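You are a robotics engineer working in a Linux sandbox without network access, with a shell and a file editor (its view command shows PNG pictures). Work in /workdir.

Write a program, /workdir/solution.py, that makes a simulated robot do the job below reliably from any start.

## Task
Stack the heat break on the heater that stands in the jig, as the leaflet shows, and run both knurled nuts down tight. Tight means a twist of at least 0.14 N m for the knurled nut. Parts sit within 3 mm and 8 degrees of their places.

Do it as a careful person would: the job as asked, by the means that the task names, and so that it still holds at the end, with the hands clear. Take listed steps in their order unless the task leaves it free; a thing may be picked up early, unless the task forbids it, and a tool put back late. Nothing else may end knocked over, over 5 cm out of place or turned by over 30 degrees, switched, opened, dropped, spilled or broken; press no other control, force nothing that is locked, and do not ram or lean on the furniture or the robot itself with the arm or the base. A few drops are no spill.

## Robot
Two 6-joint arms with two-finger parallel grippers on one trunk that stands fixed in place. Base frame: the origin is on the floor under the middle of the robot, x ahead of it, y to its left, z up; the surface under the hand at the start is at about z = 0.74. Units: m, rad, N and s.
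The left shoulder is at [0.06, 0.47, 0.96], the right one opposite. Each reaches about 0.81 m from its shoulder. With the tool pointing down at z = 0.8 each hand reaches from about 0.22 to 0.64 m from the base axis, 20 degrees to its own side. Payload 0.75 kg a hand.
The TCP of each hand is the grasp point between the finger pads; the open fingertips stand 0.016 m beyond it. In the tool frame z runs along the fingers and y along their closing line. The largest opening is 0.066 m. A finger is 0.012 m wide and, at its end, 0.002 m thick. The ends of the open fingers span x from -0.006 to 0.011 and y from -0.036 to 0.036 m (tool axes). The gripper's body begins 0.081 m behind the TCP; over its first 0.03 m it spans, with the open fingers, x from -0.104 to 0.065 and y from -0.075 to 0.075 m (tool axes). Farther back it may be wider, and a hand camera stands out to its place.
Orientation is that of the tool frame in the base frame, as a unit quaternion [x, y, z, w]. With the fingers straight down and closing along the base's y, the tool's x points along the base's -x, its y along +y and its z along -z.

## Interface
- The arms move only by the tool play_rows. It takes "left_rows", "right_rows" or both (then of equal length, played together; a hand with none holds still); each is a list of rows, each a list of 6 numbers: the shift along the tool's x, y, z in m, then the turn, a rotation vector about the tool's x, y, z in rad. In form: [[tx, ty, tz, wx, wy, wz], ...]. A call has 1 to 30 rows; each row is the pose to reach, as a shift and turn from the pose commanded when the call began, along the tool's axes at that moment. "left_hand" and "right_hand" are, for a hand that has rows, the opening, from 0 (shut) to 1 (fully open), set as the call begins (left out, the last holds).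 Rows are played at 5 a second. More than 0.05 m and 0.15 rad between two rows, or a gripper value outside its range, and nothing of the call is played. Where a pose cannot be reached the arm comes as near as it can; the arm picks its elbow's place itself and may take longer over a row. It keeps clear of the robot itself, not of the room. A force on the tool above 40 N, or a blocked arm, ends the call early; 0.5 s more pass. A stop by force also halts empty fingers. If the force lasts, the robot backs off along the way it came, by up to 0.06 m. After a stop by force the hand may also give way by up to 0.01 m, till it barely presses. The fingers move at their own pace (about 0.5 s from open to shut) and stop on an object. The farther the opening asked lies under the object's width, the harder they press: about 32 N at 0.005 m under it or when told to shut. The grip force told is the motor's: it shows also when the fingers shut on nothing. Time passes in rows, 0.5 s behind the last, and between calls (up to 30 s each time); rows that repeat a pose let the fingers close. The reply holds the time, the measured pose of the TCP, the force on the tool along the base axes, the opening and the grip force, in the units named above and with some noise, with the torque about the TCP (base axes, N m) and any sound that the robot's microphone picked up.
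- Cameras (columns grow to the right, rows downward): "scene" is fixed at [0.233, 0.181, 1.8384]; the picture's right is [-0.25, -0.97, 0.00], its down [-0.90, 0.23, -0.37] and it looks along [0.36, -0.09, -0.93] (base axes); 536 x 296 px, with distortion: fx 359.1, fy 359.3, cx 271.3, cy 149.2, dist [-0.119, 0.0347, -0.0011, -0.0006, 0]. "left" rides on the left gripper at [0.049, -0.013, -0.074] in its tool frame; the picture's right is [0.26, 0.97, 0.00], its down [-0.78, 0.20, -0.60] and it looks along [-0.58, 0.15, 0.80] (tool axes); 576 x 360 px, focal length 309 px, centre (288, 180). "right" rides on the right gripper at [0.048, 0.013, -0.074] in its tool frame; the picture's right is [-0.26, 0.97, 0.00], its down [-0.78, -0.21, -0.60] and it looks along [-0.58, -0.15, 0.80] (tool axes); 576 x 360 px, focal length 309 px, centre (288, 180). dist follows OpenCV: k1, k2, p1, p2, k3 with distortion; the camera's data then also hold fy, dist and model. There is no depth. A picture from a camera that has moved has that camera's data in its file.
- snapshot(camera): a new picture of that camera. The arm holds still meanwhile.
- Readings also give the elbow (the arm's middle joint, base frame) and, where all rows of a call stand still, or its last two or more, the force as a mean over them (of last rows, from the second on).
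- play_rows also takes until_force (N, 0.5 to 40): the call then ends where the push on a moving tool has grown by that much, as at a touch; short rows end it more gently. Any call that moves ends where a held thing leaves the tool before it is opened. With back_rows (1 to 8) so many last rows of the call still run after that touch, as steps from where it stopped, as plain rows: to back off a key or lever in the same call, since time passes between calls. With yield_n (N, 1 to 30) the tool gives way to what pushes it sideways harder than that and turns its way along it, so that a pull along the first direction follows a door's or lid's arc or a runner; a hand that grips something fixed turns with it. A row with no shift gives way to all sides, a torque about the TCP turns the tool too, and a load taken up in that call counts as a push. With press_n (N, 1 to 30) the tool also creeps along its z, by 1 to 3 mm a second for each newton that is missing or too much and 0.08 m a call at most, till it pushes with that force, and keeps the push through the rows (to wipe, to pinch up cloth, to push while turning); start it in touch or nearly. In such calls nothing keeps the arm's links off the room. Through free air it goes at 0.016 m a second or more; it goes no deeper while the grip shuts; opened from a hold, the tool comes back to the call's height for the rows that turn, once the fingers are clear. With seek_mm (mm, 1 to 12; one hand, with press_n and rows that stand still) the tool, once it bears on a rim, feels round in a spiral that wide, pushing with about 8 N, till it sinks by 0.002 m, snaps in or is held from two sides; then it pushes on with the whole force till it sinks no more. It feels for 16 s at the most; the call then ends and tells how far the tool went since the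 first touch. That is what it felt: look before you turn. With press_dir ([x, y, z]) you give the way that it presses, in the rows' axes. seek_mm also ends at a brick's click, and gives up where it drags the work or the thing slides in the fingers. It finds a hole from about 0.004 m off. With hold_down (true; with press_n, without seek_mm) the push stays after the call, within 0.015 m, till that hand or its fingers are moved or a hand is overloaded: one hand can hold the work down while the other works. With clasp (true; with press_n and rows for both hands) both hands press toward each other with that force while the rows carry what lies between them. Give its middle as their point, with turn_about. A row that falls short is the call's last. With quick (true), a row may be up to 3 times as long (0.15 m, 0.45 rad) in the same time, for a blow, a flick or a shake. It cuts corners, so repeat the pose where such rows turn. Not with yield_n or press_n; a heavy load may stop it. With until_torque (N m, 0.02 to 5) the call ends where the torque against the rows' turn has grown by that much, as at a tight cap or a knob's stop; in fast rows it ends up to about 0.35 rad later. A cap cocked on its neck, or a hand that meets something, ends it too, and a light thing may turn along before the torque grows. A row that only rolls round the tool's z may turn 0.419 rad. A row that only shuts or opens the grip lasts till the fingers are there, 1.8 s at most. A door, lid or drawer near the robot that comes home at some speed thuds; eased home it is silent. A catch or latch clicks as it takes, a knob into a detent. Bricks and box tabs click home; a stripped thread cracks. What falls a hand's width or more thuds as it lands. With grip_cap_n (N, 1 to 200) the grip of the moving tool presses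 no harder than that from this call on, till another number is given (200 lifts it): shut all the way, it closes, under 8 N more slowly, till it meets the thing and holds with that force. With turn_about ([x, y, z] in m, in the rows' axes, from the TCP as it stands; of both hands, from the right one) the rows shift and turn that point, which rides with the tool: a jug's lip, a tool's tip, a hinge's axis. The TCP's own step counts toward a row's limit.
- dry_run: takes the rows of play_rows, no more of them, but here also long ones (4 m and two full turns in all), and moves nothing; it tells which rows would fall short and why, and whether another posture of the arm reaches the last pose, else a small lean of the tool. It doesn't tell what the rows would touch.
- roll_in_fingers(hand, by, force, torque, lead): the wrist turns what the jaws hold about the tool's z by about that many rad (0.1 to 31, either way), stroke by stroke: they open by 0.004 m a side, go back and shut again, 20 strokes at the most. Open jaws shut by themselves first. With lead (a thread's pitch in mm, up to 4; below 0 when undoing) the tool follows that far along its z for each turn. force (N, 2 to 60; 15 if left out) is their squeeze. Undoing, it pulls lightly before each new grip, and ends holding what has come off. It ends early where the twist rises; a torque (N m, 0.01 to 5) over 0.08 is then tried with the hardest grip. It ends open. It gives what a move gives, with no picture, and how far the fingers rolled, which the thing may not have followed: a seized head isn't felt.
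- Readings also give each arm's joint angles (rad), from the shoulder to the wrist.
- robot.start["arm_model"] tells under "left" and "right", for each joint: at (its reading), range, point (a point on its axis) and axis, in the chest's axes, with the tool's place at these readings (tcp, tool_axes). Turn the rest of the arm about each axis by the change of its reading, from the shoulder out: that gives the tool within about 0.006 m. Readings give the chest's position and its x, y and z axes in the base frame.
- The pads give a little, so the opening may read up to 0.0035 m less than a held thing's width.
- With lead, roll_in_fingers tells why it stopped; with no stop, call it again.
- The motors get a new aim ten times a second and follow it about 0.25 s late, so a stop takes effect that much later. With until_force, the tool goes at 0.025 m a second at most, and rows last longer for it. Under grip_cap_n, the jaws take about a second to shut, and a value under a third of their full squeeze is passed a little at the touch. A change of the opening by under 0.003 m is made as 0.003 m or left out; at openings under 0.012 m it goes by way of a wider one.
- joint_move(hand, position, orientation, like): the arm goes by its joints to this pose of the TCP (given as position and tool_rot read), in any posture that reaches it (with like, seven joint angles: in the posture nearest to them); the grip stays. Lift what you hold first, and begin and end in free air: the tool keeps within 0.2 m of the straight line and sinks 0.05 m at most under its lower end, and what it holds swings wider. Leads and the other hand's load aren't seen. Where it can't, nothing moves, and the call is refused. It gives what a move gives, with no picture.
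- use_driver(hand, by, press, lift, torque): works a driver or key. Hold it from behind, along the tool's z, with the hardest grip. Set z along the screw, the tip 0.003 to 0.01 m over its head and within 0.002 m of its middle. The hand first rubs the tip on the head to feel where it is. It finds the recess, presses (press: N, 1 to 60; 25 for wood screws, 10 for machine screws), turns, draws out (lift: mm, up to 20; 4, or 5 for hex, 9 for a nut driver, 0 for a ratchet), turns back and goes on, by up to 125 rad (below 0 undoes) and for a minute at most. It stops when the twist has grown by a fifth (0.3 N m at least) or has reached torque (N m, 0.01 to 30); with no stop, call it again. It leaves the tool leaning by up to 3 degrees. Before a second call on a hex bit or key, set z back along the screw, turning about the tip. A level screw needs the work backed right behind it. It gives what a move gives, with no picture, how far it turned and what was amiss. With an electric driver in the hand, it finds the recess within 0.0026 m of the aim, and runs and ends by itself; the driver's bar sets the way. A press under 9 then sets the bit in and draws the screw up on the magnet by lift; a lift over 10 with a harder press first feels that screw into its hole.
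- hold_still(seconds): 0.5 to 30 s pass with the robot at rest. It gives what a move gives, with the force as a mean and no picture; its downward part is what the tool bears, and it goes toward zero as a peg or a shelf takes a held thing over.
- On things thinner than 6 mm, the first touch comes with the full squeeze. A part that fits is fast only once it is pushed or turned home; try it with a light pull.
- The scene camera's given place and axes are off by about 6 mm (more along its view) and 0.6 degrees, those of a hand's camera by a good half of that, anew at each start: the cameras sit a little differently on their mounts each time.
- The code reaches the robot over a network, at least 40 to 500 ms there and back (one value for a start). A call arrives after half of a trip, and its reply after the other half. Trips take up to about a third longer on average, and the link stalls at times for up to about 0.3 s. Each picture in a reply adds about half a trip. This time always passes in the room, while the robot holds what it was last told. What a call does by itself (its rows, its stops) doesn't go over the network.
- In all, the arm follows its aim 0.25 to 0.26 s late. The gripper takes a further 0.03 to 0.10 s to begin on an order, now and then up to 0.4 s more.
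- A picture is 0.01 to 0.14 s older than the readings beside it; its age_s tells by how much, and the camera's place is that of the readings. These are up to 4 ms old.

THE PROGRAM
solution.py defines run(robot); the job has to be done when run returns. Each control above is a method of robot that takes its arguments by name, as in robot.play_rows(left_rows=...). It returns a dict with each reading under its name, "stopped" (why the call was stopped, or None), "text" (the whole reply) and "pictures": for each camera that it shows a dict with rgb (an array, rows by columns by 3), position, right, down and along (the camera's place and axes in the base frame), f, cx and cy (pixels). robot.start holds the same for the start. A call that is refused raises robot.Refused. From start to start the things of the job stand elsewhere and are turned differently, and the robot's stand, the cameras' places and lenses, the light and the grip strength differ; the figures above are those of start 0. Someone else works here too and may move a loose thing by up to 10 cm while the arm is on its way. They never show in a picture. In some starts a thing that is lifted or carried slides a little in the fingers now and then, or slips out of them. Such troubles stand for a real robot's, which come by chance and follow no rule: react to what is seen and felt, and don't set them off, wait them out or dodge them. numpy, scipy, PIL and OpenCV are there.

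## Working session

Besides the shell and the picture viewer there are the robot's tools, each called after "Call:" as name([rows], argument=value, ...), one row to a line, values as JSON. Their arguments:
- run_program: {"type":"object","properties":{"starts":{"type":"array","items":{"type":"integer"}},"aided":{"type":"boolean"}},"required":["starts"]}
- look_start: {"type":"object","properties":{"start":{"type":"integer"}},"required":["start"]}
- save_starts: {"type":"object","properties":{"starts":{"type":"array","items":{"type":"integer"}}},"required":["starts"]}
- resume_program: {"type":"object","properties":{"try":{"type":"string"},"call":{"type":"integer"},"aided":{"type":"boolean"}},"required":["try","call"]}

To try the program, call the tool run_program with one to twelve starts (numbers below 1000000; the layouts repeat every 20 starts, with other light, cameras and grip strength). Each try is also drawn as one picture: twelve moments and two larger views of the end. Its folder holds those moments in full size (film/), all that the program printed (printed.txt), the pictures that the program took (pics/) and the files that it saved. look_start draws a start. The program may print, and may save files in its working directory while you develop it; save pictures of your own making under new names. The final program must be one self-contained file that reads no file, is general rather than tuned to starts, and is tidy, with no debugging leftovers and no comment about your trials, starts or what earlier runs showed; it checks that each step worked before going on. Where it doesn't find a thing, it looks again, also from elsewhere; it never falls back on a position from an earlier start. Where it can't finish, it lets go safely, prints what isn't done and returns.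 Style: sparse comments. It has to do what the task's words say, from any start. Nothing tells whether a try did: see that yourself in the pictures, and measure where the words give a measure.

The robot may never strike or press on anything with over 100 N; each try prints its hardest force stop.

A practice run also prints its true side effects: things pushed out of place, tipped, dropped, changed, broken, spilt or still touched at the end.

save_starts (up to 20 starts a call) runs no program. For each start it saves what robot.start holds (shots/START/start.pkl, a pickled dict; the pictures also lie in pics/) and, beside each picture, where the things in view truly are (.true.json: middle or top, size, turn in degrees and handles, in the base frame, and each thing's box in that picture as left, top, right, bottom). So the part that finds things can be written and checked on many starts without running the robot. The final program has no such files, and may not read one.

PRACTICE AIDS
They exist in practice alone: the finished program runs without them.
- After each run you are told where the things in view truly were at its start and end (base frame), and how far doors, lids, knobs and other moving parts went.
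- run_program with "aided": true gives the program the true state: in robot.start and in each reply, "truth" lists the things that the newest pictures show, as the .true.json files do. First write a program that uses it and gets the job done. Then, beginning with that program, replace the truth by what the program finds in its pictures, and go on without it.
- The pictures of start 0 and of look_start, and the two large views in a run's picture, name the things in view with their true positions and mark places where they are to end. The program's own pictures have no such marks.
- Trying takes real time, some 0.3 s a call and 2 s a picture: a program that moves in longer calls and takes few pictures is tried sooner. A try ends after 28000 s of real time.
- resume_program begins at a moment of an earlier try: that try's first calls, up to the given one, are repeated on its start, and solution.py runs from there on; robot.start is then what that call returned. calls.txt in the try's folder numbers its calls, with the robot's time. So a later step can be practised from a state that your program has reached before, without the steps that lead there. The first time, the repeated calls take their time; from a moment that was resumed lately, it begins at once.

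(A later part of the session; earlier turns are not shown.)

Call:
run_program(starts=[52,53,54,55,56,57,58,59,60,61,62,63], aided=false)

```text
start 52: the program ran to its end; ended at 1675 s after 970 calls; force stops 0; side effects: none; picture: runs/026_start52/film.png
truly, at the start (base frame, m): brown fibre ring middle [0.619, 0.122, 0.763], turned -90.0 degrees; steel backing ring middle [0.619, 0.212, 0.763], turned -90.0 degrees; black fibre ring middle [0.619, -0.138, 0.763], turned -90.0 degrees; thick black collar middle [0.619, -0.228, 0.756], turned -90.0 degrees; ceramic spacer middle [0.529, 0.112, 0.757], turned -90.0 degrees; ceramic spacer middle [0.529, 0.162, 0.757], turned -90.0 degrees; ceramic spacer middle [0.474, 0.112, 0.757], turned -90.0 degrees; ceramic spacer middle [0.474, 0.162, 0.757], turned -90.0 degrees; red terminal sleeve middle [0.529, 0.217, 0.762], turned -90.0 degrees; wide washer middle [0.529, -0.128, 0.763], turned -90.0 degrees; red terminal sleeve middle [0.474, 0.217, 0.762], turned -90.0 degrees; wide washer middle [0.474, -0.128, 0.763], turned -90.0 degrees; knurled nut middle [0.529, -0.193, 0.756], turned -90.0 degrees; knurled nut middle [0.474, -0.193, 0.756], turned -90.0 degrees; upright heater middle [0.554, -0.008, 0.85], turned -90.0 degrees
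truly, at the end (base frame, m): brown fibre ring middle [0.554, -0.008, 0.903], turned -91.0 degrees; steel backing ring middle [0.554, -0.008, 0.919], turned -91.0 degrees; black fibre ring middle [0.554, -0.008, 0.921], turned -91.0 degrees; thick black collar middle [0.554, -0.008, 0.928], turned -91.0 degrees; ceramic spacer middle [0.554, 0.014, 0.911], turned -77.0 degrees; wide washer middle [0.554, -0.031, 0.935], turned -138.0 degrees; red terminal sleeve middle [0.561, -0.009, 0.914], turned -101.0 degrees; wide washer middle [0.554, 0.014, 0.935], turned -144.0 degrees; knurled nut middle [0.554, -0.031, 0.942], turned -136.0 degrees; knurled nut middle [0.554, 0.014, 0.942], turned -140.0 degrees
Trying again: the left arm stopped: stopped in row 3 (left hand): the held thing left the tool; the commanded pose is now the measured one.
Done: the stack is on, and the nuts took 0.18 and 0.18 N m.

start 53: the program ran to its end; ended at 1311 s after 729 calls; force stops 0; side effects: none; picture: runs/026_start53/film.png
truly, at the start (base frame, m): brown fibre ring middle [0.619, 0.122, 0.763], turned -90.0 degrees; steel backing ring middle [0.619, 0.212, 0.763], turned -90.0 degrees; black fibre ring middle [0.619, -0.138, 0.763], turned -90.0 degrees; thick black collar middle [0.619, -0.228, 0.756], turned -90.0 degrees; ceramic spacer middle [0.529, 0.112, 0.757], turned -90.0 degrees; ceramic spacer middle [0.529, 0.162, 0.757], turned -90.0 degrees; ceramic spacer middle [0.474, 0.112, 0.757], turned -90.0 degrees; ceramic spacer middle [0.474, 0.162, 0.757], turned -90.0 degrees; red terminal sleeve middle [0.529, 0.217, 0.762], turned -90.0 degrees; wide washer middle [0.529, -0.128, 0.763], turned -90.0 degrees; red terminal sleeve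 middle [0.474, 0.217, 0.762], turned -90.0 degrees; wide washer middle [0.474, -0.128, 0.763], turned -90.0 degrees; knurled nut middle [0.529, -0.193, 0.756], turned -90.0 degrees; knurled nut middle [0.474, -0.193, 0.756], turned -90.0 degrees; upright heater middle [0.554, -0.008, 0.85], turned -90.0 degrees; heat break kit board middle [0.544, -0.008, 0.798], turned -90.0 degrees
truly, at the end (base frame, m): brown fibre ring middle [0.554, -0.008, 0.903], turned -91.0 degrees; steel backing ring middle [0.553, -0.009, 0.919], turned -90.0 degrees; black fibre ring middle [0.555, -0.009, 0.921], turned -91.0 degrees; thick black collar middle [0.554, -0.008, 0.928], turned -91.0 degrees; ceramic spacer middle [0.554, 0.015, 0.911], turned -73.0 degrees; wide washer middle [0.554, -0.031, 0.935], turned -110.0 degrees; red terminal sleeve middle [0.562, -0.009, 0.914], turned -109.0 degrees; wide washer middle [0.554, 0.014, 0.935], turned -119.0 degrees; knurled nut middle [0.554, -0.031, 0.942], turned -146.0 degrees; knurled nut middle [0.554, 0.014, 0.942], turned -153.0 degrees
Done: the stack is on, and the nuts took 0.24 and 0.32 N m.

start 54: the program ran to its end; ended at 1526 s after 764 calls; force stops 0; side effects: none; picture: runs/026_start54/film.png
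truly, at the start (base frame, m): brown fibre ring middle [0.619, 0.122, 0.763], turned -90.0 degrees; steel backing ring middle [0.619, 0.212, 0.763], turned -90.0 degrees; black fibre ring middle [0.619, -0.138, 0.763], turned -90.0 degrees; thick black collar middle [0.619, -0.228, 0.756], turned -90.0 degrees; wide washer middle [0.529, -0.128, 0.763], turned -90.0 degrees; wide washer middle [0.474, -0.128, 0.763], turned -90.0 degrees; knurled nut middle [0.529, -0.193, 0.756], turned -90.0 degrees; knurled nut middle [0.474, -0.193, 0.756], turned -90.0 degrees; small die middle [0.439, 0.769, 0.754], turned -90.0 degrees; bolt tub middle [0.524, 0.694, 0.755], turned -90.0 degrees; medium die middle [0.524, 0.769, 0.755], turned -90.0 degrees; upright heater middle [0.554, -0.008, 0.85], turned -90.0 degrees; large die middle [0.614, 0.769, 0.756], turned -90.0 degrees; heat break kit board middle [0.544, -0.008, 0.798], turned -90.0 degrees
truly, at the end (base frame, m): brown fibre ring middle [0.554, -0.008, 0.903], turned -92.0 degrees; steel backing ring middle [0.554, -0.008, 0.919], turned -91.0 degrees; black fibre ring middle [0.553, -0.008, 0.921], turned -91.0 degrees; thick black collar middle [0.554, -0.008, 0.928], turned -91.0 degrees; ceramic spacer middle [0.555, 0.015, 0.911], turned -75.0 degrees; wide washer middle [0.554, -0.03, 0.935], turned -137.0 degrees; red terminal sleeve middle [0.562, -0.008, 0.914], turned -110.0 degrees; wide washer middle [0.554, 0.014, 0.935], turned -142.0 degrees; knurled nut middle [0.554, -0.031, 0.942], turned -157.0 degrees; knurled nut middle [0.554, 0.014, 0.942], turned -140.0 degrees
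Done: the stack is on, and the nuts took 0.28 and 0.29 N m.

start 55: the program ran to its end; ended at 1372 s after 770 calls; force stops 0; side effects: none; picture: runs/026_start55/film.png
truly, at the start (base frame, m): brown fibre ring middle [0.619, 0.122, 0.763], turned -90.0 degrees; steel backing ring middle [0.619, 0.212, 0.763], turned -90.0 degrees; black fibre ring middle [0.619, -0.138, 0.763], turned -90.0 degrees; thick black collar middle [0.619, -0.228, 0.756], turned -90.0 degrees; ceramic spacer middle [0.529, 0.112, 0.757], turned -90.0 degrees; ceramic spacer middle [0.529, 0.162, 0.757], turned -90.0 degrees; ceramic spacer middle [0.474, 0.112, 0.757], turned -90.0 degrees; ceramic spacer middle [0.474, 0.162, 0.757], turned -90.0 degrees; red terminal sleeve middle [0.529, 0.217, 0.762], turned -90.0 degrees; wide washer middle [0.529, -0.128, 0.763], turned -90.0 degrees; red terminal sleeve middle [0.474, 0.217, 0.762], turned -90.0 degrees; wide washer middle [0.474, -0.128, 0.763], turned -90.0 degrees; knurled nut middle [0.529, -0.193, 0.756], turned -90.0 degrees; knurled nut middle [0.474, -0.193, 0.756], turned -90.0 degrees; upright heater middle [0.554, -0.008, 0.85], turned -90.0 degrees; heat break kit board middle [0.544, -0.008, 0.798], turned -90.0 degrees
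truly, at the end (base frame, m): brown fibre ring middle [0.554, -0.008, 0.903], turned -91.0 degrees; steel backing ring middle [0.554, -0.008, 0.919], turned -90.0 degrees; black fibre ring middle [0.554, -0.008, 0.921], turned -91.0 degrees; thick black collar middle [0.554, -0.008, 0.928], turned -91.0 degrees; ceramic spacer middle [0.554, 0.015, 0.911], turned -74.0 degrees; wide washer middle [0.553, -0.03, 0.935], turned -100.0 degrees; red terminal sleeve middle [0.562, -0.008, 0.914], turned -118.0 degrees; wide washer middle [0.554, 0.015, 0.935], turned -109.0 degrees; knurled nut middle [0.554, -0.03, 0.942], turned -142.0 degrees; knurled nut middle [0.554, 0.015, 0.942], turned -150.0 degrees
Done: the stack is on, and the nuts took 0.31 and 0.24 N m.

start 56: the program ran to its end; ended at 1402 s after 788 calls; force stops 0; side effects: none; picture: runs/026_start56/film.png
truly, at the start (base frame, m): brown fibre ring middle [0.619, 0.122, 0.763], turned -90.0 degrees; steel backing ring middle [0.619, 0.212, 0.763], turned -90.0 degrees; black fibre ring middle [0.619, -0.138, 0.763], turned -90.0 degrees; thick black collar middle [0.619, -0.228, 0.756], turned -90.0 degrees; ceramic spacer middle [0.529, 0.112, 0.757], turned -90.0 degrees; ceramic spacer middle [0.529, 0.162, 0.757], turned -90.0 degrees; ceramic spacer middle [0.474, 0.112, 0.757], turned -90.0 degrees; ceramic spacer middle [0.474, 0.162, 0.757], turned -90.0 degrees; red terminal sleeve middle [0.529, 0.217, 0.762], turned -90.0 degrees; wide washer middle [0.529, -0.128, 0.763], turned -90.0 degrees; red terminal sleeve middle [0.474, 0.217, 0.762], turned -90.0 degrees; wide washer middle [0.474, -0.128, 0.763], turned -90.0 degrees; knurled nut middle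 [0.529, -0.193, 0.756], turned -90.0 degrees; knurled nut middle [0.474, -0.193, 0.756], turned -90.0 degrees; upright heater middle [0.554, -0.008, 0.85], turned -90.0 degrees; heat break kit board middle [0.544, -0.008, 0.798], turned -90.0 degrees
truly, at the end (base frame, m): brown fibre ring middle [0.554, -0.008, 0.903], turned -92.0 degrees; steel backing ring middle [0.554, -0.009, 0.919], turned -91.0 degrees; black fibre ring middle [0.553, -0.008, 0.921], turned -91.0 degrees; thick black collar middle [0.553, -0.008, 0.928], turned -91.0 degrees; ceramic spacer middle [0.555, 0.014, 0.911], turned -70.0 degrees; ceramic spacer middle [0.553, -0.031, 0.911], turned -72.0 degrees; wide washer middle [0.554, -0.03, 0.935], turned -115.0 degrees; red terminal sleeve middle [0.562, -0.008, 0.914], turned -114.0 degrees; wide washer middle [0.554, 0.015, 0.935], turned -120.0 degrees; knurled nut middle [0.554, -0.031, 0.942], turned -154.0 degrees; knurled nut middle [0.554, 0.014, 0.942], turned -155.0 degrees
Done: the stack is on, and the nuts took 0.22 and 0.26 N m.

start 57: the program ran to its end; ended at 1556 s after 779 calls; force stops 0; side effects: none; picture: runs/026_start57/film.png
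truly, at the start (base frame, m): brown fibre ring middle [0.619, 0.122, 0.763], turned -90.0 degrees; steel backing ring middle [0.619, 0.212, 0.763], turned -90.0 degrees; black fibre ring middle [0.619, -0.138, 0.763], turned -90.0 degrees; thick black collar middle [0.619, -0.228, 0.756], turned -90.0 degrees; ceramic spacer middle [0.529, 0.112, 0.757], turned -90.0 degrees; ceramic spacer middle [0.529, 0.162, 0.757], turned -90.0 degrees; ceramic spacer middle [0.474, 0.112, 0.757], turned -90.0 degrees; ceramic spacer middle [0.474, 0.162, 0.757], turned -90.0 degrees; red terminal sleeve middle [0.529, 0.217, 0.762], turned -90.0 degrees; wide washer middle [0.529, -0.128, 0.763], turned -90.0 degrees; red terminal sleeve middle [0.474, 0.217, 0.762], turned -90.0 degrees; wide washer middle [0.474, -0.128, 0.763], turned -90.0 degrees; knurled nut middle [0.529, -0.193, 0.756], turned -90.0 degrees; knurled nut middle [0.474, -0.193, 0.756], turned -90.0 degrees; upright heater middle [0.554, -0.008, 0.85], turned -90.0 degrees; heat break kit board middle [0.544, -0.008, 0.798], turned -90.0 degrees
truly, at the end (base frame, m): brown fibre ring middle [0.554, -0.009, 0.903], turned -91.0 degrees; steel backing ring middle [0.554, -0.009, 0.919], turned -90.0 degrees; black fibre ring middle [0.554, -0.009, 0.921], turned -90.0 degrees; thick black collar middle [0.554, -0.009, 0.928], turned -90.0 degrees; ceramic spacer middle [0.554, 0.014, 0.911], turned -75.0 degrees; ceramic spacer middle [0.554, -0.031, 0.911], turned -65.0 degrees; wide washer middle [0.554, -0.031, 0.935], turned -127.0 degrees; red terminal sleeve middle [0.561, -0.009, 0.914], turned -117.0 degrees; wide washer middle [0.554, 0.014, 0.935], turned -98.0 degrees; knurled nut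 middle [0.554, -0.031, 0.942], turned -127.0 degrees; knurled nut middle [0.554, 0.014, 0.942], turned -138.0 degrees
Done: the stack is on, and the nuts took 0.23 and 0.16 N m.

start 58: the program ran to its end; ended at 1641 s after 751 calls; force stops 0; side effects: none; picture: runs/026_start58/film.png
truly, at the start (base frame, m): brown fibre ring middle [0.619, 0.122, 0.763], turned -90.0 degrees; steel backing ring middle [0.619, 0.212, 0.763], turned -90.0 degrees; black fibre ring middle [0.619, -0.138, 0.763], turned -90.0 degrees; thick black collar middle [0.619, -0.228, 0.756], turned -90.0 degrees; ceramic spacer middle [0.529, 0.112, 0.757], turned -90.0 degrees; ceramic spacer middle [0.529, 0.162, 0.757], turned -90.0 degrees; ceramic spacer middle [0.474, 0.112, 0.757], turned -90.0 degrees; ceramic spacer middle [0.474, 0.162, 0.757], turned -90.0 degrees; red terminal sleeve middle [0.529, 0.217, 0.762], turned -90.0 degrees; wide washer middle [0.529, -0.128, 0.763], turned -90.0 degrees; red terminal sleeve middle [0.474, 0.217, 0.762], turned -90.0 degrees; wide washer middle [0.474, -0.128, 0.763], turned -90.0 degrees; knurled nut middle [0.529, -0.193, 0.756], turned -90.0 degrees; knurled nut middle [0.474, -0.193, 0.756], turned -90.0 degrees; upright heater middle [0.554, -0.008, 0.85], turned -90.0 degrees; heat break kit board middle [0.544, -0.008, 0.798], turned -90.0 degrees
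truly, at the end (base frame, m): brown fibre ring middle [0.552, -0.008, 0.903], turned -91.0 degrees; steel backing ring middle [0.554, -0.008, 0.919], turned -91.0 degrees; black fibre ring middle [0.553, -0.008, 0.921], turned -91.0 degrees; thick black collar middle [0.552, -0.008, 0.928], turned -91.0 degrees; ceramic spacer middle [0.553, 0.015, 0.911], turned -81.0 degrees; wide washer middle [0.552, -0.03, 0.935], turned -128.0 degrees; red terminal sleeve middle [0.56, -0.007, 0.914], turned -105.0 degrees; wide washer middle [0.553, 0.015, 0.935], turned -106.0 degrees; knurled nut middle [0.553, -0.03, 0.942], turned -146.0 degrees; knurled nut middle [0.553, 0.015, 0.942], turned -160.0 degrees
Trying again: the left arm stopped: stopped in row 3 (left hand): the held thing left the tool; the commanded pose is now the measured one.
Done: the stack is on, and the nuts took 0.30 and 0.20 N m.

start 59: the program ran to its end; ended at 1784 s after 810 calls; force stops 0; side effects: none; picture: runs/026_start59/film.png
truly, at the start (base frame, m): brown fibre ring middle [0.619, 0.122, 0.763], turned -90.0 degrees; steel backing ring middle [0.619, 0.212, 0.763], turned -90.0 degrees; black fibre ring middle [0.619, -0.138, 0.763], turned -90.0 degrees; thick black collar middle [0.619, -0.228, 0.756], turned -90.0 degrees; ceramic spacer middle [0.529, 0.112, 0.757], turned -90.0 degrees; ceramic spacer middle [0.529, 0.162, 0.757], turned -90.0 degrees; ceramic spacer middle [0.474, 0.112, 0.757], turned -90.0 degrees; ceramic spacer middle [0.474, 0.162, 0.757], turned -90.0 degrees; red terminal sleeve middle [0.529, 0.217, 0.762], turned -90.0 degrees; wide washer middle [0.529, -0.128, 0.763], turned -90.0 degrees; red terminal sleeve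 middle [0.474, 0.217, 0.762], turned -90.0 degrees; wide washer middle [0.474, -0.128, 0.763], turned -90.0 degrees; knurled nut middle [0.529, -0.193, 0.756], turned -90.0 degrees; knurled nut middle [0.474, -0.193, 0.756], turned -90.0 degrees; upright heater middle [0.554, -0.008, 0.85], turned -90.0 degrees; heat break kit board middle [0.544, -0.008, 0.798], turned -90.0 degrees
truly, at the end (base frame, m): brown fibre ring middle [0.553, -0.007, 0.903], turned -91.0 degrees; steel backing ring middle [0.554, -0.009, 0.919], turned -91.0 degrees; black fibre ring middle [0.554, -0.008, 0.921], turned -91.0 degrees; thick black collar middle [0.554, -0.009, 0.928], turned -91.0 degrees; ceramic spacer middle [0.554, 0.015, 0.911], turned -111.0 degrees; ceramic spacer middle [0.532, -0.008, 0.911], turned -61.0 degrees; wide washer middle [0.554, -0.03, 0.935], turned -140.0 degrees; red terminal sleeve middle [0.562, -0.009, 0.914], turned -116.0 degrees; wide washer middle [0.554, 0.015, 0.935], turned -139.0 degrees; knurled nut middle [0.554, -0.031, 0.942], turned -142.0 degrees; knurled nut middle [0.554, 0.014, 0.942], turned -154.0 degrees
Trying again: the ceramic spacer is not where it was.
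Done: the stack is on, and the nuts took 0.28 and 0.24 N m.

start 60: the program ran to its end; ended at 1500 s after 724 calls; force stops 0; side effects: none; picture: runs/026_start60/film.png
truly, at the start (base frame, m): brown fibre ring middle [0.619, 0.122, 0.763], turned -90.0 degrees; steel backing ring middle [0.619, 0.212, 0.763], turned -90.0 degrees; black fibre ring middle [0.619, -0.138, 0.763], turned -90.0 degrees; thick black collar middle [0.619, -0.228, 0.756], turned -90.0 degrees; ceramic spacer middle [0.529, 0.112, 0.757], turned -90.0 degrees; ceramic spacer middle [0.529, 0.162, 0.757], turned -90.0 degrees; ceramic spacer middle [0.474, 0.112, 0.757], turned -90.0 degrees; ceramic spacer middle [0.474, 0.162, 0.757], turned -90.0 degrees; red terminal sleeve middle [0.529, 0.217, 0.762], turned -90.0 degrees; wide washer middle [0.529, -0.128, 0.763], turned -90.0 degrees; red terminal sleeve middle [0.474, 0.217, 0.762], turned -90.0 degrees; wide washer middle [0.474, -0.128, 0.763], turned -90.0 degrees; knurled nut middle [0.529, -0.193, 0.756], turned -90.0 degrees; knurled nut middle [0.474, -0.193, 0.756], turned -90.0 degrees; upright heater middle [0.554, -0.008, 0.85], turned -90.0 degrees; heat break kit board middle [0.544, -0.008, 0.798], turned -90.0 degrees
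truly, at the end (base frame, m): brown fibre ring middle [0.554, -0.008, 0.903], turned -90.0 degrees; steel backing ring middle [0.554, -0.008, 0.919], turned -91.0 degrees; black fibre ring middle [0.554, -0.008, 0.921], turned -91.0 degrees; thick black collar middle [0.554, -0.008, 0.928], turned -91.0 degrees; ceramic spacer middle [0.554, 0.015, 0.911], turned -74.0 degrees; wide washer middle [0.554, -0.031, 0.935], turned -128.0 degrees; red terminal sleeve middle [0.562, -0.008, 0.914], turned -118.0 degrees; wide washer middle [0.554, 0.015, 0.935], turned -112.0 degrees; knurled nut middle [0.554, -0.031, 0.942], turned -149.0 degrees; knurled nut middle [0.554, 0.014, 0.942], turned -152.0 degrees
Done: the stack is on, and the nuts took 0.27 and 0.26 N m.

start 61: the program ran to its end; ended at 1489 s after 770 calls; force stops 0; side effects: none; picture: runs/026_start61/film.png
truly, at the start (base frame, m): brown fibre ring middle [0.619, 0.122, 0.763], turned -90.0 degrees; steel backing ring middle [0.619, 0.212, 0.763], turned -90.0 degrees; black fibre ring middle [0.619, -0.138, 0.763], turned -90.0 degrees; thick black collar middle [0.619, -0.228, 0.756], turned -90.0 degrees; ceramic spacer middle [0.529, 0.112, 0.757], turned -90.0 degrees; ceramic spacer middle [0.529, 0.162, 0.757], turned -90.0 degrees; ceramic spacer middle [0.474, 0.112, 0.757], turned -90.0 degrees; ceramic spacer middle [0.474, 0.162, 0.757], turned -90.0 degrees; red terminal sleeve middle [0.529, 0.217, 0.762], turned -90.0 degrees; wide washer middle [0.529, -0.128, 0.763], turned -90.0 degrees; red terminal sleeve middle [0.474, 0.217, 0.762], turned -90.0 degrees; wide washer middle [0.474, -0.128, 0.763], turned -90.0 degrees; knurled nut middle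 [0.529, -0.193, 0.756], turned -90.0 degrees; knurled nut middle [0.474, -0.193, 0.756], turned -90.0 degrees; upright heater middle [0.554, -0.008, 0.85], turned -90.0 degrees; heat break kit board middle [0.544, -0.008, 0.798], turned -90.0 degrees
truly, at the end (base frame, m): brown fibre ring middle [0.553, -0.009, 0.903], turned -91.0 degrees; steel backing ring middle [0.554, -0.009, 0.919], turned -91.0 degrees; black fibre ring middle [0.554, -0.009, 0.921], turned -91.0 degrees; thick black collar middle [0.554, -0.009, 0.928], turned -91.0 degrees; ceramic spacer middle [0.554, 0.014, 0.911], turned -81.0 degrees; wide washer middle [0.554, -0.031, 0.935], turned -143.0 degrees; red terminal sleeve middle [0.562, -0.009, 0.914], turned -98.0 degrees; wide washer middle [0.554, 0.014, 0.935], turned -128.0 degrees; knurled nut middle [0.554, -0.031, 0.942], turned -141.0 degrees; knurled nut middle [0.554, 0.014, 0.942], turned -150.0 degrees
Done: the stack is on, and the nuts took 0.24 and 0.26 N m.

start 62: the program ran to its end; ended at 1700 s after 795 calls; force stops 0; side effects: none; picture: runs/026_start62/film.png
truly, at the start (base frame, m): brown fibre ring middle [0.619, 0.122, 0.763], turned -90.0 degrees; steel backing ring middle [0.619, 0.212, 0.763], turned -90.0 degrees; black fibre ring middle [0.619, -0.138, 0.763], turned -90.0 degrees; thick black collar middle [0.619, -0.228, 0.756], turned -90.0 degrees; ceramic spacer middle [0.529, 0.112, 0.757], turned -90.0 degrees; ceramic spacer middle [0.529, 0.162, 0.757], turned -90.0 degrees; ceramic spacer middle [0.474, 0.112, 0.757], turned -90.0 degrees; ceramic spacer middle [0.474, 0.162, 0.757], turned -90.0 degrees; red terminal sleeve middle [0.529, 0.217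, 0.762], turned -90.0 degrees; wide washer middle [0.529, -0.128, 0.763], turned -90.0 degrees; red terminal sleeve middle [0.474, 0.217, 0.762], turned -90.0 degrees; wide washer middle [0.474, -0.128, 0.763], turned -90.0 degrees; knurled nut middle [0.529, -0.193, 0.756], turned -90.0 degrees; knurled nut middle [0.474, -0.193, 0.756], turned -90.0 degrees; upright heater middle [0.554, -0.008, 0.85], turned -90.0 degrees; heat break kit board middle [0.544, -0.008, 0.798], turned -90.0 degrees
truly, at the end (base frame, m): brown fibre ring middle [0.554, -0.008, 0.903], turned -91.0 degrees; steel backing ring middle [0.554, -0.007, 0.919], turned -90.0 degrees; black fibre ring middle [0.555, -0.007, 0.921], turned -90.0 degrees; thick black collar middle [0.555, -0.008, 0.928], turned -90.0 degrees; ceramic spacer middle [0.554, 0.015, 0.911], turned -73.0 degrees; wide washer middle [0.554, -0.03, 0.935], turned -130.0 degrees; red terminal sleeve middle [0.562, -0.008, 0.914], turned -118.0 degrees; wide washer middle [0.554, 0.015, 0.935], turned -108.0 degrees; knurled nut middle [0.554, -0.03, 0.942], turned -143.0 degrees; knurled nut middle [0.555, 0.015, 0.942], turned -148.0 degrees
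Done: the stack is on, and the nuts took 0.26 and 0.19 N m.

start 63: the program ran to its end; ended at 1732 s after 822 calls; force stops 0; side effects: none; picture: runs/026_start63/film.png
truly, at the start (base frame, m): brown fibre ring middle [0.619, 0.122, 0.763], turned -90.0 degrees; steel backing ring middle [0.619, 0.212, 0.763], turned -90.0 degrees; black fibre ring middle [0.619, -0.138, 0.763], turned -90.0 degrees; thick black collar middle [0.619, -0.228, 0.756], turned -90.0 degrees; ceramic spacer middle [0.529, 0.112, 0.757], turned -90.0 degrees; ceramic spacer middle [0.529, 0.162, 0.757], turned -90.0 degrees; ceramic spacer middle [0.474, 0.112, 0.757], turned -90.0 degrees; ceramic spacer middle [0.474, 0.162, 0.757], turned -90.0 degrees; red terminal sleeve middle [0.529, 0.217, 0.762], turned -90.0 degrees; wide washer middle [0.529, -0.128, 0.763], turned -90.0 degrees; red terminal sleeve middle [0.474, 0.217, 0.762], turned -90.0 degrees; wide washer middle [0.474, -0.128, 0.763], turned -90.0 degrees; knurled nut middle [0.529, -0.193, 0.756], turned -90.0 degrees; knurled nut middle [0.474, -0.193, 0.756], turned -90.0 degrees; upright heater middle [0.554, -0.008, 0.85], turned -90.0 degrees; heat break kit board middle [0.544, -0.008, 0.798], turned -90.0 degrees
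truly, at the end (base frame, m): brown fibre ring middle [0.553, -0.008, 0.903], turned -91.0 degrees; steel backing ring middle [0.554, -0.009, 0.919], turned -91.0 degrees; black fibre ring middle [0.553, -0.009, 0.921], turned -91.0 degrees; thick black collar middle [0.553, -0.009, 0.928], turned -91.0 degrees; ceramic spacer middle [0.554, 0.014, 0.911], turned -74.0 degrees; wide washer middle [0.554, -0.031, 0.935], turned -143.0 degrees; red terminal sleeve middle [0.562, -0.009, 0.914], turned -117.0 degrees; wide washer middle [0.554, 0.014, 0.935], turned -103.0 degrees; knurled nut middle [0.554, -0.031, 0.942], turned -143.0 degrees; knurled nut middle [0.554, 0.014, 0.942], turned -150.0 degrees
Trying again: the ceramic spacer is not where it was.
Trying again: the black collar slipped out of the fingers.
Trying again: the left arm stopped: stopped in row 8 (left hand): the held thing left the tool; the commanded pose is now the measured one.
Done: the stack is on, and the nuts took 0.32 and 0.21 N m.
```

```bash
cd /workdir && cmp solution.py dev/final_026.py && echo same && python3 -m py_compile solution.py && wc -l solution.py && grep -nE "open\(|truth|imwrite|np\.save|pickle|\.load\(" solution.py; ls runs | grep '^026'; ls runs/026_start63
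```

```text
same
1477 solution.py
709:        self.command = self.chain(self.q - self.lag.expected(self.load(self.q), np.zeros(6)))[0]
741:        commands = [q - self.lag.expected(self.load(q), way) for q, way in zip(path, np.r_[ways[:1], ways])]
744:            self.lag.learn(self.load(self.q), ways[-1], self.q - start, self.q - commands[-1])
026_start52
026_start53
026_start54
026_start55
026_start56
026_start57
026_start58
026_start59
026_start60
026_start61
026_start62
026_start63
calls.txt
film
film.png
pics
printed.txt
solution.py
```

```bash
cd /workdir && for s in 52 53 54 55 56 57 58 59 60 61 62 63; do echo "=== $s"; cat runs/026_start$s/printed.txt | cut -c1-220; done; for s in 52 58 63; do echo "=== calls $s"; wc -l runs/026_start$s/calls.txt; head -3 runs/026_start$s/calls.txt | cut -c1-220; grep -n -i -E "left the|stopp" runs/026_start$s/calls.txt | cut -c1-240 | head -20; done
```

```text
=== 52
Trying again: the left arm stopped: stopped in row 3 (left hand): the held thing left the tool; the commanded pose is now the measured one.
Done: the stack is on, and the nuts took 0.18 and 0.18 N m.
=== 53
Done: the stack is on, and the nuts took 0.24 and 0.32 N m.
=== 54
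Done: the stack is on, and the nuts took 0.28 and 0.29 N m.
=== 55
Done: the stack is on, and the nuts took 0.31 and 0.24 N m.
=== 56
Done: the stack is on, and the nuts took 0.22 and 0.26 N m.
=== 57
Done: the stack is on, and the nuts took 0.23 and 0.16 N m.
=== 58
Trying again: the left arm stopped: stopped in row 3 (left hand): the held thing left the tool; the commanded pose is now the measured one.
Done: the stack is on, and the nuts took 0.30 and 0.20 N m.
=== 59
Trying again: the ceramic spacer is not where it was.
Done: the stack is on, and the nuts took 0.28 and 0.24 N m.
=== 60
Done: the stack is on, and the nuts took 0.27 and 0.26 N m.
=== 61
Done: the stack is on, and the nuts took 0.24 and 0.26 N m.
=== 62
Done: the stack is on, and the nuts took 0.26 and 0.19 N m.
=== 63
Trying again: the ceramic spacer is not where it was.
Trying again: the black collar slipped out of the fingers.
Trying again: the left arm stopped: stopped in row 8 (left hand): the held thing left the tool; the commanded pose is now the measured one.
Done: the stack is on, and the nuts took 0.32 and 0.21 N m.
=== calls 52
970 runs/026_start52/calls.txt
1 0.8 s joint_move
2 4.2 s play_rows
3 5.0 s joint_move
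=== calls 58
751 runs/026_start58/calls.txt
1 1.0 s joint_move
2 4.9 s play_rows
3 6.0 s joint_move
=== calls 63
822 runs/026_start63/calls.txt
1 0.9 s joint_move
2 4.5 s play_rows
3 5.5 s joint_move
```

View /workdir/runs/026_start63/film.png

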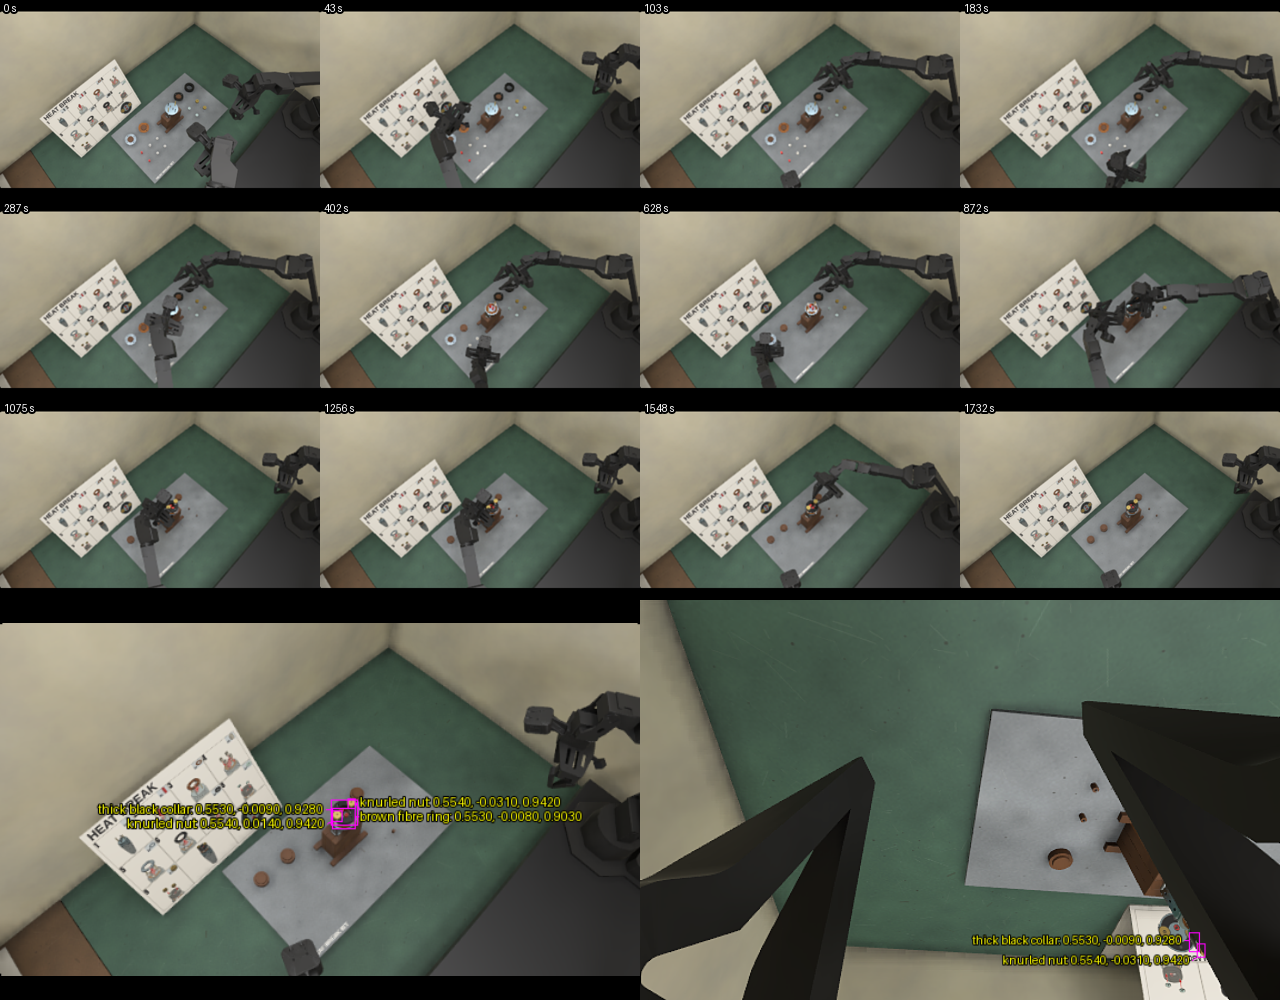

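```bash
cd /workdir && for s in 52 53 54 55 56 57 58 59 60 61 62 63; do cmp solution.py runs/026_start$s/solution.py && echo -n "$s ok; "; done
```

```text
52 ok; 53 ok; 54 ok; 55 ok; 56 ok; 57 ok; 58 ok; 59 ok; 60 ok; 61 ok; 62 ok; 63 ok; 
```

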